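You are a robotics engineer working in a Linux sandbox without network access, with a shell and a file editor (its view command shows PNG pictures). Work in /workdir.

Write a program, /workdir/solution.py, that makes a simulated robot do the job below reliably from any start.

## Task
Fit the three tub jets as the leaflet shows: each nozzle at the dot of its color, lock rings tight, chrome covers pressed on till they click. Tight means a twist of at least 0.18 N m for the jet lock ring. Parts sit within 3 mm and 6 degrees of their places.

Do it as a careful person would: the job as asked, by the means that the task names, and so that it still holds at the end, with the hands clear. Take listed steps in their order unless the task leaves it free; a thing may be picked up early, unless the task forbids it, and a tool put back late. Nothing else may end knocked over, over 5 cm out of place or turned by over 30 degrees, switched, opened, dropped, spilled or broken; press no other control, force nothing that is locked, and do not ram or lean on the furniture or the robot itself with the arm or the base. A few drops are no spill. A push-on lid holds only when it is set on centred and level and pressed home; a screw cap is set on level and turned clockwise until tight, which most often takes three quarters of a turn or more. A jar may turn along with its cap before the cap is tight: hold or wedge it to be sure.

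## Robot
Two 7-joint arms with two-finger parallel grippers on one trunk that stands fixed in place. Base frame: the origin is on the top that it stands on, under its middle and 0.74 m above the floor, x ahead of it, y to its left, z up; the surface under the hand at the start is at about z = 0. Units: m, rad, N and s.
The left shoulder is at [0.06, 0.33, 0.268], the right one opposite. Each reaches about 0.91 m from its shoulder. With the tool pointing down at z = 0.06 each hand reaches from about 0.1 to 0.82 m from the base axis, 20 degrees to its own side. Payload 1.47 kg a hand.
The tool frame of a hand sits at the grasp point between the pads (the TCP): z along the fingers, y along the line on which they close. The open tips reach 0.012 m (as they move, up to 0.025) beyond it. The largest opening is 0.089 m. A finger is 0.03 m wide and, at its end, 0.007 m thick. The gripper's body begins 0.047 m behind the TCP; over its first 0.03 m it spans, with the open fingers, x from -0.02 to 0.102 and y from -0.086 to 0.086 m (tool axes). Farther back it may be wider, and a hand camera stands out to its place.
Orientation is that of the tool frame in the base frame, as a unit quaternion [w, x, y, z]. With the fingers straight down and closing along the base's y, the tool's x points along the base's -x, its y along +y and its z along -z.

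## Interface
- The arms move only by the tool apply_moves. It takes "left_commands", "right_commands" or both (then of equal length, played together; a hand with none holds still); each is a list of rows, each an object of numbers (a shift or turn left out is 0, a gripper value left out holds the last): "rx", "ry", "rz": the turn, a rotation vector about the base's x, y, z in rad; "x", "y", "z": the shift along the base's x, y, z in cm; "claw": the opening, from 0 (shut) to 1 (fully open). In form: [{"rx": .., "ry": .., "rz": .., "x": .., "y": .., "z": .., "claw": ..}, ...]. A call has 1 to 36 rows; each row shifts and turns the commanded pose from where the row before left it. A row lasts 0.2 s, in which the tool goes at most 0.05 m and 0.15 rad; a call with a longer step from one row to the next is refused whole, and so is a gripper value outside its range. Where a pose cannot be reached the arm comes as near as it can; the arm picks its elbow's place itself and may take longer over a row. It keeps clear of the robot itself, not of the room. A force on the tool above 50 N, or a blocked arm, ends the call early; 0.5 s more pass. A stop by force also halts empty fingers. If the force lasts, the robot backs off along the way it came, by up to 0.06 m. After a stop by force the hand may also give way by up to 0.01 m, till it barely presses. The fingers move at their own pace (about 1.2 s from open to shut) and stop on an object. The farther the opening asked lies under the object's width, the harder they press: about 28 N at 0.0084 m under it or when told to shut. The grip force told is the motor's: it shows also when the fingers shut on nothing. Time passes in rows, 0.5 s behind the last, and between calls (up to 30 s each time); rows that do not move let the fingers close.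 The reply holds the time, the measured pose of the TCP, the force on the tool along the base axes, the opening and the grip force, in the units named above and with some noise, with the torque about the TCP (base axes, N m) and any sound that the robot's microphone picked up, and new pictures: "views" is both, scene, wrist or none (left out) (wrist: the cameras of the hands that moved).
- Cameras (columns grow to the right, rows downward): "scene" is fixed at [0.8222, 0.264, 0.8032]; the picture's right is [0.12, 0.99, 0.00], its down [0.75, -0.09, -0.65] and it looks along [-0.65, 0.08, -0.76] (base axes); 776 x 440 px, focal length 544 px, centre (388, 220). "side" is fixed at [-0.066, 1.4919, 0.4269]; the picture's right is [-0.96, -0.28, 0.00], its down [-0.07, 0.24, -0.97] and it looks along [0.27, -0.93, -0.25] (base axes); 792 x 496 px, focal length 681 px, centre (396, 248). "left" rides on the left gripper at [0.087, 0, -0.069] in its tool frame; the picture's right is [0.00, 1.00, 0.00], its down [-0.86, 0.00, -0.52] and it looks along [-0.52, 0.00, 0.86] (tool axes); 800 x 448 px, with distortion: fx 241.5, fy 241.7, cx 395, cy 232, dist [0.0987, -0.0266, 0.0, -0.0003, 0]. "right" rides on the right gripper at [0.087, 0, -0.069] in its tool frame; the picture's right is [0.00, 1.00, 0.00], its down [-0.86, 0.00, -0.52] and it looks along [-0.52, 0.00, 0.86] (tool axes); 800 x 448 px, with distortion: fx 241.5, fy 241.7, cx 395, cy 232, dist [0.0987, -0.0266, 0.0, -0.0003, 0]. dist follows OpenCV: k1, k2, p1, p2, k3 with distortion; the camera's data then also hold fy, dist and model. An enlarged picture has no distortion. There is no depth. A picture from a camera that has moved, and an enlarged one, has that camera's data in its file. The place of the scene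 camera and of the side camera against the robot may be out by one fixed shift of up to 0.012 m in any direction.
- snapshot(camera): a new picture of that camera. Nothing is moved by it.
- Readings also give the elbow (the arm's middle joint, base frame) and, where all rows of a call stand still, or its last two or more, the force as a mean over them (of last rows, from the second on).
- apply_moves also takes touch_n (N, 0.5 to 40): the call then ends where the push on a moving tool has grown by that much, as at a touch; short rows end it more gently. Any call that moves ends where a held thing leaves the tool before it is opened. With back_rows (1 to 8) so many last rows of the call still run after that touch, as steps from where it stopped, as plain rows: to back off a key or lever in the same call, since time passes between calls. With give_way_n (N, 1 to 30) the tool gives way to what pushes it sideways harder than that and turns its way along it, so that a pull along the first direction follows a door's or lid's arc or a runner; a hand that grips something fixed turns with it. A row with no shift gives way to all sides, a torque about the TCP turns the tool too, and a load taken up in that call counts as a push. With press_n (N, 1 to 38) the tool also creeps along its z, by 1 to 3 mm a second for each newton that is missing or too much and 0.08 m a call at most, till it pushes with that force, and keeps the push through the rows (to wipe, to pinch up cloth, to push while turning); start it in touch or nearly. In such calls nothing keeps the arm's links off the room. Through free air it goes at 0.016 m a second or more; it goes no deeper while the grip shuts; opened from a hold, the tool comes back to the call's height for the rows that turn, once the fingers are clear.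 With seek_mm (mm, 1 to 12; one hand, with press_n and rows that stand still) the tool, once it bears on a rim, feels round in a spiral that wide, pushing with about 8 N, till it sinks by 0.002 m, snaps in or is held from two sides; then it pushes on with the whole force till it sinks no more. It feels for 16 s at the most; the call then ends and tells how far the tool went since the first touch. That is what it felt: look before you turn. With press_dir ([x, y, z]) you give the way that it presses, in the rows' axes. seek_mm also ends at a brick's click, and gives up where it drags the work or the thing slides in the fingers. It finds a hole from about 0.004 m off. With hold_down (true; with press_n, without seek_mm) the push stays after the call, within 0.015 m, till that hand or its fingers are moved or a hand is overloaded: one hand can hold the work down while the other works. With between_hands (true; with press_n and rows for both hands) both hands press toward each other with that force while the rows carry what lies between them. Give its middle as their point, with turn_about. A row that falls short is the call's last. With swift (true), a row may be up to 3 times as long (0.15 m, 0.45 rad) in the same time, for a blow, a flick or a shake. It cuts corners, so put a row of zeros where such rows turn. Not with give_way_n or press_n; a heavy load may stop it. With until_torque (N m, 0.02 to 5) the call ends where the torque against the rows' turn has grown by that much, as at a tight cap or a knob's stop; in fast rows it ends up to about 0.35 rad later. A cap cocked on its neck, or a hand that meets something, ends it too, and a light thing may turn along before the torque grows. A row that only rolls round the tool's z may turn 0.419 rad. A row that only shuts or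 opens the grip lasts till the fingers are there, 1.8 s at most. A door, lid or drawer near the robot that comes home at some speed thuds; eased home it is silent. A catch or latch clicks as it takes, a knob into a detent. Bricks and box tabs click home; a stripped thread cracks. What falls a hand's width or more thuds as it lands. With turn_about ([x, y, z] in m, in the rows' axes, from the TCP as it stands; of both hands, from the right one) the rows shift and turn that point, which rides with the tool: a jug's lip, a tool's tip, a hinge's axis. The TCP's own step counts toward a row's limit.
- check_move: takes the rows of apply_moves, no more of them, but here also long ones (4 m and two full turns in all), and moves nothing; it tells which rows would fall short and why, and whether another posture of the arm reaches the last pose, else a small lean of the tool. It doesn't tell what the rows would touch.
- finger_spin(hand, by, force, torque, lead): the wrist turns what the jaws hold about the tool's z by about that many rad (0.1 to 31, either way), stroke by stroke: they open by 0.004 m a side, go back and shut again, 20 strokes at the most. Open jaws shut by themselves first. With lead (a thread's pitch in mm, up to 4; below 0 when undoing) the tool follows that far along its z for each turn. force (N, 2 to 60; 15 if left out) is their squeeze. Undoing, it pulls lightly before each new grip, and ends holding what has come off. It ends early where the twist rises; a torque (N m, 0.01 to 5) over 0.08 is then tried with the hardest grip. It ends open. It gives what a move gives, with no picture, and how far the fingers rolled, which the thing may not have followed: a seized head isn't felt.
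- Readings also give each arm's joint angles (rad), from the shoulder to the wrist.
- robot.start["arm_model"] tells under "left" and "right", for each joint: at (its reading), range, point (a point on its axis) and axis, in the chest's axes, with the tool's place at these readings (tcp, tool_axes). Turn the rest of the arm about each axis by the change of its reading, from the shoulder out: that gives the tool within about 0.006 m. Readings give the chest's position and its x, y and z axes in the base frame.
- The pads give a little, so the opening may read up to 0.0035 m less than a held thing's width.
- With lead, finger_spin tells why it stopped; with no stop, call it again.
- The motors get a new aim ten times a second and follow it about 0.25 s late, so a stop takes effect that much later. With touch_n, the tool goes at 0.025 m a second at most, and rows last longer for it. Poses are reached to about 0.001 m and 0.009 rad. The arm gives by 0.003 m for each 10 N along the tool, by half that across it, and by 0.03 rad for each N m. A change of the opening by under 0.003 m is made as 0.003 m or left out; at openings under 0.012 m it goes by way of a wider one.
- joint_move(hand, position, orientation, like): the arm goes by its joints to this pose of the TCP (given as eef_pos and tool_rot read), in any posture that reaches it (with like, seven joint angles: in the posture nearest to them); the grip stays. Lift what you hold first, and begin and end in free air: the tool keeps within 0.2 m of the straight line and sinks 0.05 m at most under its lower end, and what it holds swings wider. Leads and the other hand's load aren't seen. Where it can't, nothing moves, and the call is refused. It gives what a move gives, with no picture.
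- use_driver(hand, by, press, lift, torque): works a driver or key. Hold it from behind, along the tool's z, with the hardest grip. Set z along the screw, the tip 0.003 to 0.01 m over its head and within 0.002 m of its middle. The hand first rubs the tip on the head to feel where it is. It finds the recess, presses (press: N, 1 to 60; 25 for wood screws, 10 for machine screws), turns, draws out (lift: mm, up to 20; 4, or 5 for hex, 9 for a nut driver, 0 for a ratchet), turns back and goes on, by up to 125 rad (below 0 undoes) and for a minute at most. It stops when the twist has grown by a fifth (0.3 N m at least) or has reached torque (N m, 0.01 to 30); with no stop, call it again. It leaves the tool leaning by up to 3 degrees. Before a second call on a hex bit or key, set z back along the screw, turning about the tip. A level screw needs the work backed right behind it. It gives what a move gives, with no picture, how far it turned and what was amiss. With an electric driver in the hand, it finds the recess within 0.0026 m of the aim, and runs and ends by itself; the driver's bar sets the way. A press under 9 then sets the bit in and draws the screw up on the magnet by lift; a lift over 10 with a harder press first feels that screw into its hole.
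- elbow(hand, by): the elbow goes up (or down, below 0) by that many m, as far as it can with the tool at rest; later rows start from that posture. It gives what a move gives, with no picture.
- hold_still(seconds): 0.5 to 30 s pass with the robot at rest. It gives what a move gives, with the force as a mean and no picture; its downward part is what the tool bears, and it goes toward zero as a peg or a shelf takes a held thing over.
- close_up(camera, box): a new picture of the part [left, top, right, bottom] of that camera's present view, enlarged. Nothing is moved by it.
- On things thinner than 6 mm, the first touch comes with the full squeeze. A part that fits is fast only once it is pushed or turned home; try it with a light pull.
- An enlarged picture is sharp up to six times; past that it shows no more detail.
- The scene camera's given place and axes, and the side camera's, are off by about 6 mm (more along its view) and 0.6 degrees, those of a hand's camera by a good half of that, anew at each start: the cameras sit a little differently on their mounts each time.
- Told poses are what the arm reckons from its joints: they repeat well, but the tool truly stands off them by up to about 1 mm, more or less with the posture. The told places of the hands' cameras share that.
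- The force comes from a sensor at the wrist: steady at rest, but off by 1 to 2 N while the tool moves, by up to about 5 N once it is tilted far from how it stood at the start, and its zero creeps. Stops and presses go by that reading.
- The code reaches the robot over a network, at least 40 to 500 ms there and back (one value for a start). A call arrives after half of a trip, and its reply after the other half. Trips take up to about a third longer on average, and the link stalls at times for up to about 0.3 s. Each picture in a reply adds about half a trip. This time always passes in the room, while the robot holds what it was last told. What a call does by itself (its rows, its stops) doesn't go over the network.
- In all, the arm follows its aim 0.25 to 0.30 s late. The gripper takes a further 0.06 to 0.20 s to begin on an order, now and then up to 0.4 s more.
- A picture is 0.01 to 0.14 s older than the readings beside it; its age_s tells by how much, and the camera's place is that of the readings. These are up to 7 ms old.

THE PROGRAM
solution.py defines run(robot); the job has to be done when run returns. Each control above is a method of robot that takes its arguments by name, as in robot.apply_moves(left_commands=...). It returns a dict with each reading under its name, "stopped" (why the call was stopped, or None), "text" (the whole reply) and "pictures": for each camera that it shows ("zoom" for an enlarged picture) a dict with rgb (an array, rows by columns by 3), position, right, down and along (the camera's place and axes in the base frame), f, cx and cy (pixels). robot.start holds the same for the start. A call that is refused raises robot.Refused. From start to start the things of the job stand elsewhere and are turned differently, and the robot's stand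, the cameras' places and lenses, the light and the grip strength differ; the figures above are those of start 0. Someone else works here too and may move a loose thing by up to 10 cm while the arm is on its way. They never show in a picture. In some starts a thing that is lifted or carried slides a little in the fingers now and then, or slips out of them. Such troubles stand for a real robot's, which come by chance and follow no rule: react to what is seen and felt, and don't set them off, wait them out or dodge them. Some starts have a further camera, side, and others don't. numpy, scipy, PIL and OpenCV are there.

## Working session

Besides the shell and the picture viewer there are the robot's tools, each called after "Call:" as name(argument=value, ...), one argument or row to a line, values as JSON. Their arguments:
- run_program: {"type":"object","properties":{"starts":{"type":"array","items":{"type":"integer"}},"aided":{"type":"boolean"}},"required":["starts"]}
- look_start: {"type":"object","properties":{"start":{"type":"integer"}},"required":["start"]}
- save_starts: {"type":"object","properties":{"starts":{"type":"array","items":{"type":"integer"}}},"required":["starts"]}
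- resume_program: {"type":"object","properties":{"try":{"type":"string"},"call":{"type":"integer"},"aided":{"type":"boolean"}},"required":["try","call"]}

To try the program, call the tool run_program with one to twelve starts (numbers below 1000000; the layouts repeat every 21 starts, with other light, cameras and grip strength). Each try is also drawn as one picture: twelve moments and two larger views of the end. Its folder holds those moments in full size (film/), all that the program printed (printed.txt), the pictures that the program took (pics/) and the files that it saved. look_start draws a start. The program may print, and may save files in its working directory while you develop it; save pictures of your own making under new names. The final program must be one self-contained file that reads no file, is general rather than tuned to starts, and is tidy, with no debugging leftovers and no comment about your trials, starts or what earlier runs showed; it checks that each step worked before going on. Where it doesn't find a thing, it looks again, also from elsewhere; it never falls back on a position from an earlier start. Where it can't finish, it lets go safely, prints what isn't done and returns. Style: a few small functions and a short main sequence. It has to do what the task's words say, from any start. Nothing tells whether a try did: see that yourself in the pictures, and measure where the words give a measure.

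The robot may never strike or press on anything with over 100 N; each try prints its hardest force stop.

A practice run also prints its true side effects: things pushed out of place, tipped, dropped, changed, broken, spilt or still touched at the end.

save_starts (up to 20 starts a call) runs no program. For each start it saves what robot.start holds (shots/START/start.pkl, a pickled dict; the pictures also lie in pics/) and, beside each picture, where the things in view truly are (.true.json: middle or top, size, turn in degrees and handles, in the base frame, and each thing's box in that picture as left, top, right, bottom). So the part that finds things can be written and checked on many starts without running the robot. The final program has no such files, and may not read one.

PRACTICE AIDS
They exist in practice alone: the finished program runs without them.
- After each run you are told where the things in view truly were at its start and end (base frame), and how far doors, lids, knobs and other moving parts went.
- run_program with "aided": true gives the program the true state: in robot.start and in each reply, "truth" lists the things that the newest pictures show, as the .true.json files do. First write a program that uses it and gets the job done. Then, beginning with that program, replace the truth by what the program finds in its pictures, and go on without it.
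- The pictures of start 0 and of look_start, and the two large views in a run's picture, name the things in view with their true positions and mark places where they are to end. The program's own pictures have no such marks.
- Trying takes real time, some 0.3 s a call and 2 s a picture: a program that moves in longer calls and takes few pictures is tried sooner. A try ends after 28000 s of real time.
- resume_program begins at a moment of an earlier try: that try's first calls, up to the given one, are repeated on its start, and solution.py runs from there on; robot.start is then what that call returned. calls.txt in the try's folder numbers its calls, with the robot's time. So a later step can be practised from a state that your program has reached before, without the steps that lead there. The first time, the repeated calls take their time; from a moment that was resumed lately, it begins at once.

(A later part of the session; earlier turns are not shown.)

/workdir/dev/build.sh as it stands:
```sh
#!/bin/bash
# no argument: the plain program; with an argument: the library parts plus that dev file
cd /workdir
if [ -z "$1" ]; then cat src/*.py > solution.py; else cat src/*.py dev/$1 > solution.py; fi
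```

```bash
cd /workdir && dev/build.sh && python3 -c "import solution; print('ok')" && wc -l solution.py && sed -n 1,420p solution.py
```

```text
ok
944 solution.py
"""Fits three tub jets: nozzles, then gaskets, then lock rings, then chrome covers."""
from collections import namedtuple
from dataclasses import dataclass, replace
from functools import partial
from itertools import chain, permutations, product

import cv2
import numpy as np
from scipy.optimize import least_squares
from scipy.spatial.transform import Rotation

MM = 0.001
FLAT, UP = np.eye(3)[:2], np.eye(3)[2]


class Shape:
    """A turned part: outer and inner profile as (height, radius) corners in mm, and the score that proves it."""

    def __init__(self, name, sure, outer, inner=()):
        self.name, self.sure = name, sure
        self.outer = np.array(outer) * MM
        self.inner = np.array(inner).reshape(-1, 2) * MM
        self.height, self.radius = self.outer.max(axis=0)

    def rest_height(self, axis):
        """How high its middle lies above what bears it."""
        return self.radius * np.hypot(*axis[:2]) + self.height / 2 * abs(axis[2])

    def contains(self, height, radius):
        wall = np.interp(height, *self.outer.T, left=0, right=0)
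        hole = np.interp(height, *self.inner.T) if len(self.inner) else -1
        return (radius < wall - 0.1 * MM) & (radius > hole + 0.1 * MM)


NOZZLE = Shape("nozzle", 0.36, [(1.5, 13.85), (29.2, 13.85), (30.2, 13), (30.2, 8.75), (54.2, 8.75), (55.7, 7.6)])
GASKET = Shape("gasket", 0.46, [(0.9, 24.35), (4.8, 24.35)], [(0.9, 18.25), (4.8, 18.25)])
RING = Shape("lock ring", 0.52, [(0, 23.2), (14.6, 23.2)], [(0, 18), (10, 18), (10, 9.7), (14.6, 9.7)])
COVER = Shape("cover", 0.33, [(0, 27.95), (21.8, 27.95), (26.9, 20.55)],
              [(0, 25), (22.5, 25), (22.5, 10.95), (26.9, 10.95)])
STEM = Shape("stem", 0.34, [(0, 8.75), (24, 8.75), (25.5, 7.6)])
SOCKET = Shape("socket", 0.4, [(0, 14.4)])
DOT = Shape("dot", 0.5, [(0, 5)])

# Heights above the table: of the kit's surfaces, and of each part's foot once it is home.
BOARD, BAR, PANEL, JET_TOP = 7 * MM, 14 * MM, 57 * MM, 95 * MM
HOME = {SOCKET: 69 * MM, NOZZLE: 39 * MM, STEM: 69.5 * MM, GASKET: PANEL, RING: 61.5 * MM, COVER: 57.5 * MM}
PERCH = {NOZZLE: 4 * MM, GASKET: 15 * MM, RING: 10 * MM, COVER: 7 * MM}    # how far above its home it may be let go
PITCH = 0.1                      # from socket to socket
PANEL_HALF = (0.058, 0.162)      # across and along the row of sockets
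LEAFLET = (0.248, 0.22, 0.48)    # how far beyond the sockets it stands, its half width, its lean

# How a part is held: the opening to come with, the one to ask for, its width, where the tips end on it,
# and the opening with which the tips press on its top.
Grip = namedtuple("Grip", "open shut width edge press")
GRIP = {NOZZLE: Grip(0.036, 0.0, 0.018, 33 * MM, 0.0), GASKET: Grip(0.058, 0.034, 0.034, 0.5 * MM, 0.04),
        RING: Grip(0.058, 0.0, 0.046, 2.5 * MM, 0.024), COVER: Grip(0.069, 0.0, 0.057, 3 * MM, 0.024)}
WIDEST, FINGER = 0.089, 0.015    # the largest opening, half a finger's width
HEADINGS, LEANS = np.arange(36) * np.pi / 18, (0, -0.3, 0.3)
SLANT, SPARE = np.pi / 4, 3 * MM  # the lean that rights a lying nozzle, and the room to leave for it
TIPPING = (1.0, -0.6)            # the leans with which an upturned part is taken and set down
PARKED = np.array([0.3, -0.3, 0.36])  # where the right hand waits
ABOVE_JETS, TRAVEL = 0.135, 0.19  # heights at which the empty hand, and any load too, pass over everything


def unit(vector):
    return vector / np.linalg.norm(vector, axis=-1, keepdims=True)


def level(angle):
    """The level unit vector with this bearing."""
    return np.array([np.cos(angle), np.sin(angle), 0.0])


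def tipped(tilt, heading):
    """The axis of a part whose foot has swung by this angle toward the heading."""
    return UP * np.cos(tilt) - level(heading) * np.sin(tilt)


def bearing(vector):
    return np.arctan2(vector[1], vector[0])


def wrap(angle):
    return (angle + np.pi) % (2 * np.pi) - np.pi


def gap(a, b):
    """The distance between two places as seen from above."""
    return np.hypot(a[0] - b[0], a[1] - b[1])


# ---------------------------------------------------------------- seeing

@dataclass(eq=False)
class Thing:
    """A part with the middle of its foot, its axis and how well the picture bore that out."""
    shape: Shape
    foot: np.ndarray
    axis: np.ndarray
    score: float = 0.0
    colour: str = None
    bar: float = None

    def at(self, height):
        return self.foot + height * self.axis

    @property
    def middle(self):
        return self.at(self.shape.height / 2)

    @property
    def upright(self):
        return self.axis[2] > 0.995

    @property
    def tilted(self):
        return abs(self.axis[2]) < 0.995

    @property
    def bottom(self):
        return self.middle[2] - self.shape.rest_height(self.axis)

    @property
    def on_panel(self):
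        return self.bottom > PANEL - 15 * MM

    @property
    def certainty(self):
        return self.score / self.shape.sure

    @property
    def extent(self):
        """How far it reaches from its middle, sideways and upward."""
        lying = abs(self.axis[2]) < 0.9
        return np.hypot(self.shape.radius, lying * self.shape.height / 2), self.shape.rest_height(self.axis)


def resting(shape, spot, axis):
    """A part that lies on this spot with this axis."""
    return Thing(shape, spot + shape.rest_height(axis) * UP - shape.height / 2 * axis, axis)


class View:
    """A picture of the hand camera, with the camera's pose corrected by its mounting error."""

    def __init__(self, picture, mount):
        self.picture, self.rgb = picture, picture["rgb"]
        told = Rotation.from_matrix(np.column_stack([picture[k] for k in ("right", "down", "along")]))
        self.place = picture["position"] + told.apply(mount[:3])
        self.axes = (told * Rotation.from_rotvec(mount[3:])).as_matrix()
        self.focal, self.centre = picture["f"], np.array([picture["cx"], picture["cy"]])
        self.fields = {}

    def project(self, points):
        local = (points - self.place) @ self.axes
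        return local[..., :2] / local[..., 2:] * self.focal + self.centre

    def on_plane(self, pixel, height):
        ray = self.axes @ np.append((pixel - self.centre) / self.focal, 1)
        return self.place + ray * (height - self.place[2]) / ray[2]

    def shows(self, points):
        pixels = self.project(points)
        ahead = (points - self.place) @ self.axes[:, 2] > 0
        return ahead & np.all((pixels > 0) & (pixels < self.rgb.shape[1::-1]), axis=-1)

    def colours(self, points):
        pixels = self.project(points).astype(np.float32)[None]
        return cv2.remap(self.rgb, pixels, None, cv2.INTER_LINEAR)[0].astype(float)

    def edges(self, blur):
        """Edge directions as doubled angles, faint and strong edges alike, spread by blur pixels."""
        if not self.fields:
            tone = cv2.GaussianBlur(np.sqrt(self.rgb.astype(np.float32) + 8), (0, 0), 1)
            gx, gy = (cv2.Sobel(tone, -1, *order, scale=1 / 8) for order in ((1, 0), (0, 1)))
            field = np.dstack([(gx * gx - gy * gy).mean(2), (2 * gx * gy).mean(2)])
            power = np.linalg.norm(field, axis=2) + 1e-9
            ridge = cv2.morphologyEx(np.sqrt(power), cv2.MORPH_TOPHAT, np.ones((7, 7))) ** 2
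            scale = cv2.dilate(ridge, np.ones((5, 5))) + 0.005 + 12 * np.median(ridge)
            self.fields[0] = field * (ridge / scale / power)[..., None]
        sigma = 2 ** (round(2 * np.log2(max(blur, 0.5))) / 2)
        if sigma not in self.fields:
            self.fields[sigma] = cv2.GaussianBlur(self.fields[0], (0, 0), sigma) * np.float32(np.hypot(1, sigma / 0.8))
        return self.fields[sigma]

    def match(self, points, tangents, blur):
        """How well each set of outline points lies on the picture's edges, about 0 to 1."""
        usual = points[len(points) // 2]
        along = self.project(usual + MM * tangents) - self.project(usual)
        angle = 2 * np.arctan2(along[:, 1], along[:, 0])
        scale = self.focal / ((usual.mean(0) - self.place) @ self.axes[:, 2])
        found = cv2.remap(self.edges(blur * scale), self.project(points).astype(np.float32), None, cv2.INTER_LINEAR)
        return -(found[..., 0] @ np.cos(angle) + found[..., 1] @ np.sin(angle)) / len(angle)


def outline(shape, axis, eye, spacing):
    """The points and directions of the edges that an eye sees; all places are from the part's foot."""
    aside = eye - axis * (eye @ axis)
    front = unit(aside + 1e-6)
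    side = np.cross(axis, front)
    spots = []
    for height, radius in np.vstack([shape.outer, shape.inner]):
        turn = np.linspace(0, 2 * np.pi, int(2 * np.pi * radius / spacing), endpoint=False)
        spots += [(height, radius, angle, 0) for angle in turn]
    for (low, radius), (high, other) in zip(shape.outer, shape.outer[1:]):
        if radius == other < np.linalg.norm(aside):
            flank = np.arccos(radius / np.linalg.norm(aside))
            spots += [(h, radius, a, 1) for h in np.arange(low, high, spacing)[1:] for a in (flank, -flank)]
    height, radius, angle, straight = np.array(spots).T[..., None]
    points = height * axis + radius * (np.cos(angle) * front + np.sin(angle) * side)
    tangents = np.where(straight, axis, np.cos(angle) * side - np.sin(angle) * front)
    sight = points[:, None] + unit(eye - points)[:, None] * np.geomspace(0.5 * MM, 60 * MM, 20)[:, None]
    up = sight @ axis
    hidden = shape.contains(up, np.linalg.norm(sight - up[..., None] * axis, axis=2)).any(1)
    return points[~hidden], tangents[~hidden]


def fit(view, guess, shifts, turns=()):
    """Lay a part's outline on the picture; shifts and turns are vectors as long as the guess may be off."""
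    shifts, turns = np.reshape(shifts, (-1, 3)), np.reshape(turns, (-1, 3))
    shape, half = guess.shape, guess.shape.height / 2
    mean, spread = np.zeros(len(shifts) + len(turns)), np.eye(len(shifts) + len(turns)) * 0.36
    middle, axis = guess.middle, guess.axis
    random = np.random.default_rng(0)
    for blur in np.geomspace(np.linalg.norm(shifts, axis=1).max() / 6, 0.1 * MM, 10):
        points, tangents = outline(shape, axis, view.place - middle + half * axis, 3 * MM)
        points -= half * axis
        steps = np.clip(random.multivariate_normal(mean, spread, 250), -1.2, 1.2) - mean
        moved = middle + (steps[:, :len(shifts)] @ shifts)[:, None] + points
        if len(turns):
            moved += np.cross((steps[:, len(shifts):] @ turns)[:, None], points)
        best = steps[np.argsort(view.match(moved, tangents, blur))[-20:]]
        mean += best.mean(0)
        spread = 0.2 * spread + np.atleast_2d(np.cov(best.T))
        middle = guess.middle + mean[:len(shifts)] @ shifts
        axis = Rotation.from_rotvec(mean[len(shifts):] @ turns).apply(guess.axis)
    foot = middle - half * axis
    points, tangents = outline(shape, axis, view.place - foot, 2 * MM)
    return replace(guess, foot=foot, axis=axis, score=view.match(foot + points[None], tangents, 0.15 * MM)[0])


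def search(view, shape, axis, height, middle, reach, step=2 * MM):
    """The best places for a part with this axis and its foot at this height, in a square round middle."""
    side = 25
    grid = (np.indices((side, side, 1)).reshape(3, -1).T - [side // 2, side // 2, 0]) * step
    span = np.arange(-np.ceil(reach / side / step - 0.5), reach / side / step + 0.5) * side * step
    found = []
    for foot in (np.array([middle[0] + x, middle[1] + y, height]) for x in span for y in span):
        if view.shows(foot + grid[::side + 1]).any():
            points, tangents = outline(shape, axis, view.place - foot, 6 * MM)
            scores = view.match(foot + grid[:, None] + points, tangents, 0.4 * step)
            found.append(Thing(shape, foot + grid[scores.argmax()], axis, scores.max()))
    return sorted(found, key=lambda thing: -thing.score)


def spot_near(view, thing, depth=0.0):
    """An upright thing found anew within a few centimetres, and so far off along the line of sight."""
    guesses = search(view, thing.shape, UP, thing.foot[2], thing.foot, 0.025, MM)[:3]
    fits = [fit(view, guess, [*FLAT * 2 * MM, unit(view.place - guess.foot) * depth]) for guess in guesses]
    return max(fits, key=lambda seen: seen.score, default=replace(thing, score=0))


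def circle(middle, radius):
    return middle + radius * np.array([level(angle) for angle in HEADINGS])


def colour_at(view, points):
    red, _, blue = np.median(view.colours(points), axis=0) + 5
    return "blue" if blue > 1.5 * red else "yellow" if blue < 0.64 * red else "grey"


def bar_under(view, gasket):
    """The bearing of the wooden bar that shows through a gasket."""
    red, _, blue = view.colours(circle(gasket.foot, 12 * MM)).T
    return np.angle((red - blue) @ np.exp(2j * HEADINGS)) / 2


# ---------------------------------------------------------------- moving

def tool_axes(heading, lean):
    """Fingers down with the camera toward the heading, then leant about the closing line."""
    front = level(heading)
    return Rotation.from_matrix(np.column_stack([front, np.cross(front, UP), -UP])) * Rotation.from_rotvec([0, lean, 0])


def tip_reach(opening):
    """How far the fingertips reach beyond the TCP."""
    return np.sqrt(0.055 ** 2 - (opening / 2 - 0.009) ** 2) - 0.030


def row(shift, turn=(0, 0, 0)):
    return dict(zip(("x", "y", "z", "rx", "ry", "rz"), map(float, [*(100 * np.asarray(shift)), *turn])))


STILL = row(np.zeros(3))


class Hand:
    """The left hand; place, heading and lean are the pose that it is commanded to."""

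    def __init__(self, robot):
        self.robot, self.reading, self.mount, self.heard = robot, robot.start, np.zeros(6), ""
        self.base = np.array(robot.start["arm_model"]["left"]["point"][0]) * [1, 1, 0]
        self.adopt_pose()
        self.lens = robot.start["pictures"]["left"]
        seen = View(self.lens, self.mount)
        self.eye = self.axes.inv().apply(seen.place - self.place)
        self.eye_axes = self.axes.inv() * Rotation.from_matrix(seen.axes)

    @property
    def tcp(self):
        return np.array(self.reading["left_eef_pos"])

    @property
    def opening(self):
        return self.reading["left_grip_width"]

    def adopt_pose(self):
        """Go on from the measured pose."""
        self.place = self.tcp
        self.axes = Rotation.from_quat(np.roll(self.reading["left_tool_rot"], -1))
        _, closing, fingers = self.axes.as_matrix().T
        self.heading = bearing(closing) + np.pi / 2
        self.lean = np.arctan2(fingers @ level(self.heading), -fingers[2])

    def path(self, place, heading, lean, step, twist=0.14):
        """Rows that lead to a pose in an arc round the arm's base, the wrist turning the way it can."""
        def polar(place, heading, lean):
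            around = bearing(place - self.base)
            return np.array([gap(place, self.base), around, place[2], wrap(heading - around), lean])

        start, end = polar(self.place, self.heading, self.lean), polar(place, heading, lean)
        wrist = self.reading["left_joint angles"][6]
        start[3] = wrist + wrap(start[3] - wrist)
        change = end - start
        length = np.linalg.norm(change[:3] * [1, max(start[0], end[0]), 1])
        count = int(max(length / step, np.hypot(change[1] + change[3], change[4]) / twist)) + 1
        rows, last, last_axes = [], self.place, self.axes
        for radius, around, height, wrist, tilt in np.linspace(start, end, count + 1)[1:]:
            spot, axes = self.base + radius * level(around) + height * UP, tool_axes(around + wrist, tilt)
            rows.append(row(spot - last, (axes * last_axes.inv()).as_rotvec()))
            last, last_axes = spot, axes
        return rows

    def send(self, rows, **options):
        """Play rows; why they were stopped, if they were."""
        self.reading = self.robot.apply_moves(left_commands=list(rows), **options)
        self.heard += self.reading.get("heard") or ""
        return self.reading["stopped"] or ""

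    def move(self, place, heading=None, lean=None, step=40 * MM, opening=None, **options):
        """Go to a pose; False if the hand was stopped or fell short."""
        heading, lean = self.heading if heading is None else heading, self.lean if lean is None else lean
        for _ in range(2):
            rows = self.path(place, heading, lean, step) + [STILL]
            if opening is not None:
                rows[0]["claw"] = opening / WIDEST
            for part in np.array_split(rows, len(rows) // 37 + 1):
                if stopped := self.send(part, **options):
                    break
            miss = self.tcp - place
            if stopped or np.linalg.norm(miss) > 6 * MM:
                self.adopt_pose()
                if "left the tool" in stopped:
                    continue
                return False
            self.place = self.tcp - np.clip(0.7 * miss, -0.4 * MM, 0.4 * MM)
            self.heading, self.lean, self.axes = heading, lean, tool_axes(heading, lean)
            if np.linalg.norm(miss) < 1.5 * MM:
                return True
        return False

    def rise(self, height=TRAVEL):
        """Go straight up to this height, if below it."""
        return any(self.place[2] > height - 2 * MM or self.move(np.append(self.place[:2], height)) for _ in range(2))

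    def reaches(self, place, heading, lean):
        """Whether the arm can come down to this pose from the travel height."""
        rows = self.path(np.append(place[:2], TRAVEL), heading, lean, step=60 * MM, twist=0.4)
        rows += [row((place[2] - TRAVEL) / 8 * UP)] * 8
        return "every row is in reach" in self.robot.check_move(left_commands=rows)["text"]

    def cramp(self, place, heading, lean):
        """How much nearer the shoulder, or farther behind it, this pose puts the wrist than the arm likes."""
        fingers = tool_axes(heading, lean).apply(UP)
        wrist = place - 0.247 * fingers - self.base - 0.268 * UP
        span = np.hypot(np.linalg.norm(np.cross(wrist, fingers)) - 0.077, wrist @ fingers)
        return max(0.134 - span, -wrist[0], 0)

    def grip(self, opening):
        self.send([{"claw": opening / WIDEST}])

    def holds(self, shape):
        """Whether the fingers press on something as wide as this part; a doubtful reading is taken again."""
        for _ in range(3):
            if self.opening > GRIP[shape].width - 4 * MM and self.reading["left_finger_force"] > 0.9:
                return True
            self.send([STILL])
        return False

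    def bear_down(self, force, **options):
        """Press down with this force for a moment."""
        self.send([STILL] * 9, press_n=force, press_dir=[0, 0, -1], **options)
        self.adopt_pose()

    def look(self, spot, half):
        """An enlarged picture that reaches half above and below the spot."""
        local = self.eye_axes.inv().apply(self.axes.inv().apply(spot - self.place) - self.eye)
        lens, size = self.lens, np.array(self.lens["rgb"].shape[1::-1])
        ray = local[:2] / local[2]
        ray *= np.polyval([*lens["dist"][1::-1], 1], ray @ ray)
        extent = min(lens["f"] * half / local[2] / size[1], 0.5) * size
        middle = np.clip(ray * lens["f"] + [lens["cx"], lens["cy"]], extent, size - extent)
        box = [int(edge) for edge in (*(middle - extent), *(middle + extent))]
        return View(self.robot.close_up(camera="left", box=box)["pictures"]["zoom"], self.mount)


# ---------------------------------------------------------------- what is where

def hand_points(opening):
```

```bash
cd /workdir && sed -n 420,700p solution.py
```

```text
def hand_points(opening):
    """Points on the hand's surface in the tool frame: fingers, links, housing, camera, motor box and wrist."""
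    tip, inner = tip_reach(opening), opening / 2
    finger = [(0, 0), (0, 0.007), (0.012, 0.012), (0.025, 0.012), (0.038, 0.012), (0.046, 0.021), (0.061, 0.034)]
    points = [(x, inner + out, tip - back) for back, out in finger for x in (-FINGER, 0, FINGER)]
    points += [(x, inner + 0.042, z) for x in (-0.02, 0.02) for z in (-0.05, -0.08)]
    points += [(x, y, z) for x, z in ((0.104, -0.047), (0.112, -0.08), (0.07, -0.06), (-0.066, -0.07), (-0.066, -0.11))
               for y in (0, 0.024)]
    points += [(x, 0.03, z) for x in (-0.045, 0.045) for z in (-0.15, -0.2, -0.25, -0.3)]
    return np.vstack([points, np.array(points) * [1, -1, 1]])


def rests(shape, sought, fallen):
    """The ways a part can lie, as its axis and the height of its foot; there are more for one that has fallen."""
    supports, axes = {BAR if shape is GASKET else BOARD}, [UP]
    if shape is sought is NOZZLE:
        axes += [level(angle) for angle in np.arange(24) * np.pi / 12]
    if shape in fallen:
        supports |= {BOARD, PANEL}
        axes += [-UP] * (shape in (RING, COVER))
    return [(axis, resting(shape, top * UP, axis).foot[2]) for top in supports for axis in axes]


class Room:
    """The sockets by colour, each as the topmost thing that marks it, and the loose parts."""

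    def __init__(self, hand):
        self.hand, self.jets, self.leaflet = hand, {}, None
        self.things, self.vacant, self.misses, self.last_seen, self.fallen = [], [], [], {}, set()

    def panel_frame(self):
        """The panel's middle, and the level directions across it (away from the arm) and along it."""
        feet = np.array([jet.foot for jet in self.jets.values()]) * [1, 1, 0]
        middle = feet.mean(0)
        along = np.linalg.svd(feet - middle)[2][0]
        across = np.cross(along, UP)
        return middle, np.array([across * np.sign(across @ (middle - self.hand.base)), along])

    def beyond_panel(self, points):
        middle, axes = self.panel_frame()
        return (abs((points - middle) @ axes.T) - PANEL_HALF).max(axis=-1)

    def way_out(self, thing):
        """The shift that brings a thing out from under the panel's rim."""
        middle, axes = self.panel_frame()
        offset = (thing.middle - middle) @ axes.T
        side = np.argmax(abs(offset) - PANEL_HALF)
        depth = 0 if thing.on_panel else max(0.036 - self.beyond_panel(thing.middle), 0)
        return axes[side] * np.sign(offset[side]) * depth

    def before_leaflet(self, points):
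        (middle, axes), (distance, half, lean) = self.leaflet, LEAFLET
        across, along = np.moveaxis((points - middle) @ axes.T, -1, 0)
        return np.maximum((distance - across) * np.cos(lean) + points[..., 2] * np.sin(lean), abs(along) - half)

    def clearance(self, place, heading, lean, opening, apart_from):
        """The least distance between the hand at this pose and all that stands around."""
        points = place + tool_axes(heading, lean).apply(hand_points(opening))
        posts = [(jet.foot, COVER.radius, JET_TOP) for jet in self.jets.values()]
        posts += [(thing.middle, thing.extent[0], thing.middle[2] + thing.extent[1])
                  for thing in self.things if thing is not apart_from]
        distances = [np.maximum(gap(points.T, spot) - radius, points[:, 2] - top) for spot, radius, top in posts]
        if not apart_from.on_panel:
            distances.append(np.maximum(self.beyond_panel(points), points[:, 2] - PANEL))
        return np.min([*distances, self.before_leaflet(points)])

    def overview(self, spot, height=0.28):
        """A wide picture from above the spot; to see far out, the hand leans rather than reaches."""
        hand = self.hand
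        distance, heading = gap(spot, hand.base), bearing(spot - hand.base)
        above = hand.base + np.clip(distance - 0.02, 0.18, 0.5) * level(heading) + height * UP
        hand.rise()
        hand.move(above, heading, 0.4 if distance > 0.58 else 0.0)
        return hand.look(spot * [1, 1, 0], height / 2)

    def tour(self, near):
        """Overviews that cover the table in front of the arm, beginning at this place."""
        stops = [self.hand.base + distance * level(angle) for distance in (0.2, 0.34, 0.48, 0.62)
                 for angle in np.arange(-1.15, 1.9, 0.25 / distance)]
        return map(self.overview, [near, *sorted(stops, key=lambda stop: gap(stop, near))])

    def sockets_in(self, view):
        """The three sockets in a row, by the colour of the dot beside each; empty if they don't all show."""
        found = []
        for shape in {jet.shape for jet in self.jets.values()} or {SOCKET}:
            guesses = search(view, shape, UP, HOME[shape], view.place, 0.35)[:9]
            found += [seen for guess in guesses if (seen := fit(view, guess, FLAT * 2 * MM)).certainty > 1]
        for trio in permutations(sorted(found, key=lambda thing: -thing.certainty), 3):
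            first, middle, last = (jet.foot for jet in trio)
            if abs(gap(first, last) - 2 * PITCH) < 12 * MM and gap(middle, (first + last) / 2) < 3 * MM:
                jets = {}
                for jet in trio:
                    dots = search(view, DOT, UP, PANEL, jet.foot, 0.055, MM)
                    for dot in [d for d in dots if d.certainty > 1 and 0.03 < gap(d.foot, jet.foot) < 0.058][:1]:
                        foot = np.append(jet.foot[:2], HOME[jet.shape])
                        jets[colour_at(view, dot.foot[None])] = replace(jet, foot=foot)
                if len(jets) == 3:
                    return jets
        return {}

    def find_panel(self):
        for view in self.tour(self.hand.base + 0.21 * level(0)):
            if jets := self.sockets_in(view):
                self.jets = jets
                self.leaflet = self.leaflet or self.panel_frame()
                return True
        return False

    def sockets_by_ease(self):
        return sorted(self.jets.values(), key=lambda jet: abs(gap(jet.foot, self.hand.base) - 0.22))

    def in_sight(self, view, thing):
        """Whether a loose part could lie there and show in full."""
        if thing.on_panel:
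            free = all(gap(thing.middle, jet.foot) > 0.02 for jet in self.jets.values())
            return free and self.beyond_panel(thing.foot) < 0
        through = view.on_plane(view.project(thing.middle), PANEL)
        rim = circle(thing.middle, thing.shape.radius)
        return self.beyond_panel(through) > 0 and self.before_leaflet(thing.foot) > 0 and view.shows(rim).all()

    def scan(self, view, sought):
        """Note the loose parts that a picture shows, of the sought kind and those that come after it."""
        kinds = list(GRIP)[list(GRIP).index(sought):]
        guesses = [guess for shape in kinds for axis, height in rests(shape, sought, self.fallen)
                   for guess in search(view, shape, axis, height, view.place, 0.35, (2 if axis[2] else 3) * MM)[:8]]
        fits, found = {}, []
        for guess in sorted(guesses, key=lambda guess: -guess.certainty)[:60]:
            alike = fits.setdefault((guess.shape, guess.axis[2]), [])
            if guess.certainty > 0.7 and self.in_sight(view, guess) and not beside(guess, alike):
                thing = examine(view, guess, 2 * MM, guess.shape in self.fallen)
                alike += [thing] if thing.certainty > 1 else []
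        for thing in sorted(chain(*fits.values()), key=lambda thing: -thing.certainty) + self.things:
            found += [] if beside(thing, found) else [thing]
        self.things = found

    def tried(self, thing):
        """The headings and leans with which taking a part from this place has failed."""
        return [pose for missed, *pose in self.misses if beside(thing, [missed])]

    def known(self, shape, colour):
        alike = [thing for thing in self.things
                 if thing.shape is shape and thing.colour in (None, colour) and len(self.tried(thing)) < 4]
        return max(alike, key=lambda thing: (thing.upright, -gap(thing.foot, self.jets[colour].foot)), default=None)

    def find(self, shape, colour):
        """A loose part of this shape for this jet; where none is known, look round, and then again for a fallen one."""
        for _ in range(2):
            views = self.tour(self.last_seen.get(shape, self.jets[colour].foot))
            while not self.known(shape, colour) and (view := next(views, None)):
                self.scan(view, shape)
            if thing := self.known(shape, colour):
                return thing
            self.fallen.add(shape)
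            self.misses.clear()
        return None


def beside(thing, others):
    """Whether one of the others is so near that it must be the same part."""
    return any(gap(thing.middle, other.middle) < 0.026 for other in others)


def examine(view, guess, slack, fallen):
    """Fit a loose part, and read a nozzle's colour or the bar that a gasket lies on."""
    shifts = [*FLAT * slack, unit(view.place - guess.middle) * 10 * MM]
    thing = fit(view, guess, shifts, UP * 0.15 if guess.tilted else [])
    fallen = fallen and guess.shape is not NOZZLE
    if fallen and (askew := fit(view, guess, shifts, np.eye(3) * 0.3)).score > thing.score + 0.08:
        thing = askew
    if thing.shape is NOZZLE:
        thing.colour = colour_at(view, circle(thing.at(25 * MM), 11.5 * MM))
    if thing.shape is GASKET:
        thing.bar = bar_under(view, thing) if abs(thing.bottom - BAR) < 3.5 * MM else None
    return thing


def calibrate(hand, socket):
    """Find how the camera sits on the hand, from one socket seen at several headings and heights."""
    out, pictures = bearing(socket.foot - hand.base), []
    for turn, ahead, height in ((0, 0.03, 0.22), (1.6, -0.04, 0.2), (1.6, 0, 0.125), (0, 0, 0.125), (-1.6, 0, 0.125),
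                                (-1.6, -0.04, 0.2)):
        hand.move(socket.foot * [1, 1, 0] + ahead * level(out + turn) + height * UP, out + turn, 0)
        pictures.append(hand.look(socket.foot, 0.045).picture)

    def misfit(unknown, sights):
        mount, place = unknown[:6], unknown[6:]
        misses = [View(picture, mount).on_plane(pixel, HOME[SOCKET])[:2] - place for picture, pixel in sights]
        return np.append(np.ravel(misses) / (0.2 * MM), mount / (5 * MM))

    for depth in (10 * MM, 2 * MM):
        views = [View(picture, hand.mount) for picture in pictures]
        sights = [(view.picture, view.project(seen.foot)) for view in views
                  if (seen := spot_near(view, socket, depth)).certainty > 1]
        best = least_squares(misfit, [*hand.mount, *socket.foot[:2]], x_scale=MM, loss="soft_l1", args=[sights])
        hand.mount = best.x[:6]
    return len(sights) >= 5 and abs(best.fun[:-6]).max() < 4

# ---------------------------------------------------------------- picking

def grip_place(thing, heading, lean):
    """Where the TCP belongs so that the fingers hold the part as deep as they can."""
    grip, corner, fingers = GRIP[thing.shape], FINGER * abs(np.sin(lean)), tool_axes(heading, lean).apply(UP)
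    if thing.upright:
        tips = thing.at(grip.edge + corner - (thing.bar is not None) * 5 * MM)
    elif thing.shape is NOZZLE:
        tips = thing.at(grip.edge - MM + FINGER * np.cos(lean) + 22 * MM * max(fingers @ thing.axis, 0))
        tips += UP * (2.5 * MM + corner - thing.shape.radius)
    else:
        tips = thing.middle + FINGER * fingers
        tips[2] = max(tips[2], thing.bottom + 2.5 * MM + corner)
    return tips - fingers * tip_reach(grip.width)


def best_grip(hand, room, thing, choices, needed=-np.inf):
    """Of these headings and leans, the roomiest and plainest that the arm can reach the thing with."""
    rated = []
    for heading, lean in choices:
        place = grip_place(thing, heading, lean)
        wrist = abs(wrap(heading - bearing(place - hand.base)))
        misses = sum(abs(wrap(way - heading)) + abs(tilt - lean) < 0.3 for way, tilt in room.tried(thing))
        ease = min(room.clearance(place, heading, lean, GRIP[thing.shape].open, thing), 12 * MM)
        ease -= 0.4 * hand.cramp(place, heading, lean) + 10 * MM * misses
        if wrist < 2.5 and ease > needed:
            rated.append((wrist + 25 * abs(lean) - ease / MM, heading, lean))
    return next(((heading, lean) for _, heading, lean in sorted(rated)
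                 if hand.reaches(grip_place(thing, heading, lean), heading, lean)), None)


def plain_choices(thing):
    """A gasket is taken across its bar, and with straight fingers, since it springs out of leaning ones."""
    way, headings = bearing(thing.axis) if thing.tilted else thing.bar, HEADINGS
    if way is not None:
        headings = [way + half + turn for half in (0, np.pi) for turn in ((0,) if thing.tilted else (0, -0.2, 0.2))]
    return list(product(headings, (0,) if thing.shape is GASKET else LEANS))


def close_on(hand, room, thing, heading, lean):
    """Go down on the thing, close on it and lift it; False if it was missed."""
    grip, place = GRIP[thing.shape], grip_place(thing, heading, lean)
    hand.move(np.append(place[:2], hand.place[2]), heading, lean)
    hand.move(place, heading, lean, step=4 * MM, touch_n=5)
    if np.linalg.norm(hand.tcp - place) < 2.5 * MM:
        hand.grip(grip.shut)
        if hand.opening < grip.width + 4 * MM and hand.holds(thing.shape):
            hand.move(place + room.way_out(thing) + 0.03 * UP)
            return hand.rise(ABOVE_JETS) and hand.holds(thing.shape)
        hand.grip(grip.open)
    return False


def take(hand, room, thing, heading, lean):
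    """Look closely at a thing and pick it up; how it lay, or None if it is gone or was missed."""
    place = grip_place(thing, heading, lean)
    hand.move(np.append(place[:2], TRAVEL), heading, lean, opening=GRIP[thing.shape].open)
    hand.move(np.append(place[:2], thing.middle[2] + thing.extent[1] + 0.055), heading, lean, step=5 * MM, touch_n=5)
    seen = examine(hand.look(thing.middle, 0.045), thing, 8 * MM, thing.shape in room.fallen)
    room.things.remove(thing)
    room.last_seen[thing.shape] = thing.middle
    if seen.certainty > 1 and seen.colour == thing.colour:
        askew = wrap(2 * (bearing(seen.axis) - heading)) / 2 if seen.tilted else 0
        if close_on(hand, room, seen, heading + askew, lean):
            return seen
    room.misses.append((thing, heading, lean))
    return None


def put_down(hand, room, thing, heading, lean):
    """Set the held part down as this thing, and let go; False if it was lost on the way."""
    place = grip_place(thing, heading, lean)
    hand.rise()
    hand.move(np.append(place[:2], TRAVEL), heading, lean)
    if hand.holds(thing.shape):
        hand.move(place + 0.025 * UP, heading, lean)
    room.things = [other for other in room.things if not beside(other, [thing])]
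    room.last_seen[thing.shape] = thing.middle
    if kept := hand.holds(thing.shape):
        hand.move(place - 8 * MM * UP, heading, lean, step=2 * MM, touch_n=3)
        room.things.append(thing)
    else:
        room.fallen.add(thing.shape)
    hand.grip(GRIP[thing.shape].open)
```

```bash
cd /workdir && sed -n 700,944p solution.py; python3 -m pyflakes solution.py 2>&1 | head
```

```text
    hand.grip(GRIP[thing.shape].open)
    return kept


def stand_up(hand, room, thing):
    """Take a lying nozzle by its stem with the hand aslant, slant the hand the other way and set it down.

    Where there is no room for that grip, take it from above and lay it where there is."""
    way = bearing(-thing.axis)
    choice = best_grip(hand, room, thing, [(way, SLANT)], SPARE) or best_grip(hand, room, thing, plain_choices(thing))
    taken = choice and take(hand, room, thing, *choice)
    if not (taken and hand.rise()):
        return
    for spot in [taken.middle - NOZZLE.radius * UP] * (not taken.on_panel) + room.vacant:
        if choice[1] == SLANT:
            goal = replace(taken, foot=spot, axis=UP)
            if pose := best_grip(hand, room, goal, [(heading, -SLANT) for heading in HEADINGS], SPARE):
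                return put_down(hand, room, goal, *pose)
            continue
        for new_way in bearing(spot - hand.base) + np.array([1.5, -1.5, 1, -1, 2, -2, 0]):
            goal = replace(taken, foot=spot + NOZZLE.radius * (UP + 2 * level(new_way)), axis=-level(new_way))
            poses = [(new_way + choice[0] - way, choice[1]), (new_way, SLANT)]
            if all(best_grip(hand, room, goal, [pose], 3 * SPARE) for pose in poses):
                return put_down(hand, room, goal, *poses[0])
    put_down(hand, room, taken, *choice)


def turn_over(hand, room, held):
    """Set a fallen part down on a free place; tip an upturned one onto its edge, and from there onto its foot."""
    tilts = (np.pi, np.pi / 2, 0) if held.axis[2] < 0 else (0,)
    for spot, turn in product(room.vacant, (1.5, -1.5, 1, -1, 2, -2)):
        heading = bearing(spot - hand.base) + turn
        stages = [resting(held.shape, spot, tipped(tilt, heading)) for tilt in tilts]
        if all(best_grip(hand, room, stages[0], [(heading, lean)], 2 * SPARE) for lean in TIPPING):
            kept = put_down(hand, room, stages[0], heading, hand.lean)
            for now, then in zip(stages, stages[1:]):
                if kept and hand.move(grip_place(now, heading, TIPPING[0]), heading, TIPPING[0]):
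                    hand.grip(GRIP[held.shape].shut)
                    kept = put_down(hand, room, then, heading, TIPPING[1])
            return
    put_down(hand, room, held, hand.heading, hand.lean)


def pick(hand, room, shape, colour):
    """Find a part and lift it upright; how it stood and was taken, or None."""
    for _ in range(12):
        if not (thing := room.find(shape, colour)):
            break
        room.scan(room.overview(thing.middle, 0.23), shape)
        if not (thing := room.known(shape, colour)):
            continue
        if shape is NOZZLE and thing.tilted:
            stand_up(hand, room, thing)
        elif choice := best_grip(hand, room, thing, plain_choices(thing)):
            if (taken := take(hand, room, thing, *choice)) and taken.upright:
                return taken, *choice
            if taken:
                turn_over(hand, room, taken)
    return None

# ---------------------------------------------------------------- fitting

def over(hand, jet, height, turn=0.8, lean=0.0, back=0.0):
    """Bring the TCP over a socket, or so far short of it, with the wrist so far turned."""
    heading = bearing(jet.foot - hand.base) + turn
    spot, clear = jet.foot * [1, 1, 0] - back * level(heading), max(height, ABOVE_JETS)
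    return (hand.rise(clear) and hand.move(spot + clear * UP, heading, lean)
            and (height == clear or hand.move(spot + height * UP)))


def hover(hand, room, colour, height, lean):
    """Carry the held part to just short of its socket and see where that is now; None if it isn't found."""
    for turn in (0.8, -0.8, 0):
        jet = room.jets[colour]
        if not over(hand, jet, height, turn, lean, back=0.04):
            return None
        seen = spot_near(hand.look(jet.middle, 0.045), jet)
        if seen.certainty > 1:
            jet.foot = seen.foot
            return jet
        if turn < 0:
            room.find_panel()
    return None


def in_hand(hand, held, usual):
    """From the TCP to the foot of the held part, which may have slid down or, less likely, sideways."""
    across, closing, _ = hand.axes.as_matrix().T
    guess = Thing(held.shape, hand.tcp + usual, UP)
    view, shifts = hand.look(guess.middle, 0.04), [closing * 1.5 * MM, UP * 8 * MM]
    sunk = fit(view, guess, [across * 0.5 * MM, *shifts])
    askew = fit(view, guess, [across * 7 * MM, *shifts], closing * 0.1)
    seen = askew if askew.score > sunk.score + 0.12 else sunk
    return seen.foot - hand.tcp if seen.score > 0.25 else usual


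def set_on(hand, room, colour, held, lean):
    """Lower the held part into or onto its socket; True if it got as far down as it goes unfastened."""
    shape = held.shape
    for _ in range(3):
        height = JET_TOP + 0.02 + grip_place(held, 0, lean)[2] - held.foot[2]
        jet = hand.holds(shape) and hover(hand, room, colour, height, lean)
        if not (jet and hand.holds(shape)):
            return False
        usual = held.foot - grip_place(held, hand.heading, lean)
        if shape is GASKET:
            hand.move(jet.foot * [1, 1, 0] - usual + (JET_TOP + 0.02) * UP)
            hand.move(hand.place - 0.03 * UP, step=4 * MM, touch_n=3)
            hand.grip(GRIP[GASKET].shut)
            if not hand.holds(GASKET):
                return False
        offset = in_hand(hand, held, usual)
        hand.move(np.append(jet.foot[:2] - offset[:2], hand.place[2]))
        for _ in range(3):
            hand.move(np.append(hand.place[:2], HOME[shape] - 3 * MM - offset[2]), step=3 * MM, touch_n=3)
            hand.bear_down(15 if shape is GASKET else 6, give_way_n=1.5)
            if hand.tcp[2] + offset[2] < HOME[shape] + PERCH[shape]:
                return True
    return False


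def press(hand, jet, shape, force=4, turn=0.8):
    """Press on a part's top with the fingertips; how far above its home they came to rest."""
    opening = GRIP[shape].press
    home = HOME[shape] + shape.height + tip_reach(opening)
    hand.rise(ABOVE_JETS)
    hand.grip(opening)
    if over(hand, jet, home + 0.02, turn):
        hand.move(np.append(jet.foot[:2], home - 0.016), step=2 * MM, touch_n=force)
    return hand.tcp[2] - home


def surround(hand, jet, tips, opening, turn=0.8):
    """Lower the open fingers on both sides of what sits on a socket, till their tips are at this height."""
    hand.rise(ABOVE_JETS)
    hand.grip(opening)
    place = np.append(jet.foot[:2], tips + tip_reach(0.046))
    return over(hand, jet, place[2] + 0.025, turn) and hand.move(place, step=4 * MM, touch_n=5)


def centre(hand, jet, shape, tips):
    """Close the fingers from two sides on a part that hangs askew, which shifts it onto the socket's axis."""
    for turn in (0.8, -0.8):
        if surround(hand, jet, tips, 2 * shape.radius + 0.024, turn):
            hand.grip(2 * shape.radius)
            hand.grip(GRIP[shape].open)


def seat_nozzle(hand, jet, height):
    jet.shape, jet.foot = STEM, np.append(jet.foot[:2], HOME[STEM])
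    return height < 2 * MM or press(hand, jet, NOZZLE, 15) < 2 * MM


def seat_gasket(hand, jet, height):
    for force in (20, 30, 30, 40):
        if height > 12 * MM or force > 20:
            centre(hand, jet, GASKET, PANEL + 2 * MM)
        heights = [press(hand, jet, GASKET, force, turn) for turn in (0.8, -0.8)]
        if max(np.abs(heights)) < 2.2 * MM:
            return True
    return False


def screw_ring(hand, jet, height):
    for _ in range(4):
        tight = False
        if surround(hand, jet, HOME[RING] + np.clip(height, 0, 9 * MM) + 5 * MM, GRIP[RING].open):
            hand.reading = hand.robot.finger_spin(hand="left", by=28, force=20, torque=0.25, lead=2)
            hand.adopt_pose()
            tight = "torque asked" in (hand.reading["stopped"] or "")
        height = press(hand, jet, RING)
        if tight and abs(height) < 2.2 * MM:
            return True
    return False


def click_cover(hand, jet, height, covered):
    """Press till snaps outnumber pops by the number of covers, as a touch on any jet can spring a fitted one."""
    covered.insert(0, jet)
    for (force, turn), cover in [((20, 0.8), jet), *product(((30, -0.8), (38, 0), (38, 0.8)), covered)]:
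        if force > 20:
            press(hand, cover, COVER, turn=turn)
        hand.bear_down(force)
        hand.rise(ABOVE_JETS)
        if hand.heard.count("snap") - hand.heard.count("pop") >= len(covered):
            return True
    return False


def mount(hand, room, colour, shape, fasten):
    """Fetch one part, put it on its socket, feel that it is there, and fasten it."""
    for _ in range(4):
        if not (picked := pick(hand, room, shape, colour)):
            break
        held, heading, lean = picked
        if not set_on(hand, room, colour, held, lean) and hand.holds(shape):
            put_down(hand, room, held, heading, lean)
            continue
        hand.grip(GRIP[shape].open)
        if shape is NOZZLE and not held.on_panel:
            room.vacant.append(held.foot)
        jet = room.jets[colour]
        if gap(hand.tcp, jet.foot) < 0.025 and (height := press(hand, jet, shape)) > -2 * MM:
            return fasten(hand, jet, height)
        room.fallen.add(shape)
        room.scan(room.overview(room.panel_frame()[0]), shape)
    return False


def survey(hand, room):
    """Find the panel, calibrate the camera on a socket and measure the panel again; the jets' colours in turn."""
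    if room.find_panel() and any(calibrate(hand, socket) for socket in room.sockets_by_ease()) and room.find_panel():
        nozzles = {colour: room.find(NOZZLE, colour) for colour in room.jets}
        return sorted(nozzles, key=lambda colour: not (nozzles[colour] and nozzles[colour].upright))
    print("The panel's sockets were not found.")
    return []


def let_go(hand):
    """Set down whatever the hand holds, right below it."""
    hand.adopt_pose()
    if hand.holds(NOZZLE):
        hand.move(np.append(hand.place[:2], 0.03), step=4 * MM, touch_n=3)
        hand.grip(min(hand.opening + 0.016, WIDEST))


def run(robot):
    steps = {NOZZLE: seat_nozzle, GASKET: seat_gasket, RING: screw_ring, COVER: partial(click_cover, covered=[])}
    due = {colour: list(steps) for colour in ("blue", "yellow", "grey")}
    hand = Hand(robot)
    room = Room(hand)
    try:
        robot.apply_moves(right_commands=[row((PARKED - robot.start["right_eef_pos"]) / 20)] * 20)
        colours = survey(hand, room)
        for shape, fasten in steps.items():
            for colour in colours * 2:
                if due[colour][:1] == [shape] and mount(hand, room, colour, shape, fasten):
                    due[colour].remove(shape)
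    except robot.Refused as refusal:
        print(f"The robot refused a call: {refusal}")
        let_go(hand)
    hand.rise(0.25)
    for colour, shapes in due.items():
        if shapes:
            print(f"Not done on the {colour} jet: {', '.join(shape.name for shape in shapes)}.")
python3.13: No module named pyflakes
```

```bash
cd /workdir && python3 - <<'E'
import ast,re,collections
s=open('solution.py').read()
t=ast.parse(s)
defs=set()
for n in ast.walk(t):
    if isinstance(n,(ast.FunctionDef,ast.ClassDef)): defs.add(n.name)
    if isinstance(n,(ast.Import,ast.ImportFrom)):
        for a in n.names: defs.add(a.asname or a.name)
for n in t.body:
    if isinstance(n,ast.Assign):
        for x in ast.walk(n.targets[0]):
            if isinstance(x,ast.Name): defs.add(x.id)
use=collections.Counter()
for n in ast.walk(t):
    if isinstance(n,ast.Name) and isinstance(n.ctx,ast.Load): use[n.id]+=1
    if isinstance(n,ast.Attribute): use[n.attr]+=1
print([d for d in defs if not use[d]])
print(max(map(len,s.splitlines())), re.findall(r'open\(|truth|print\(',s))
E
grep -n -B3 '^# -----' solution.py | head -50
```

```text
['run', '__init__']
120 ['print(', 'print(', 'print(']
89-    return np.hypot(a[0] - b[0], a[1] - b[1])
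90-
91-
92:# ---------------------------------------------------------------- seeing
--
275-    return np.angle((red - blue) @ np.exp(2j * HEADINGS)) / 2
276-
277-
278:# ---------------------------------------------------------------- moving
--
415-        return View(self.robot.close_up(camera="left", box=box)["pictures"]["zoom"], self.mount)
416-
417-
418:# ---------------------------------------------------------------- what is where
--
614-        hand.mount = best.x[:6]
615-    return len(sights) >= 5 and abs(best.fun[:-6]).max() < 4
616-
617:# ---------------------------------------------------------------- picking
--
757-                turn_over(hand, room, taken)
758-    return None
759-
760:# ---------------------------------------------------------------- fitting
```

```bash
cd /workdir && echo "" >> src/3_room.py && echo "" >> src/4_pick.py && dev/build.sh && grep -n -B3 '^# -----' solution.py | tail -10 && python3 -c "import solution; print('ok')" && md5sum solution.py && cp solution.py dev/solution_final.py
```

```text
--
615-    return len(sights) >= 5 and abs(best.fun[:-6]).max() < 4
616-
617-
618:# ---------------------------------------------------------------- picking
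--
759-    return None
760-
761-
762:# ---------------------------------------------------------------- fitting
ok
ddc87e472433225425bb56d9bf1505f7  solution.py
```

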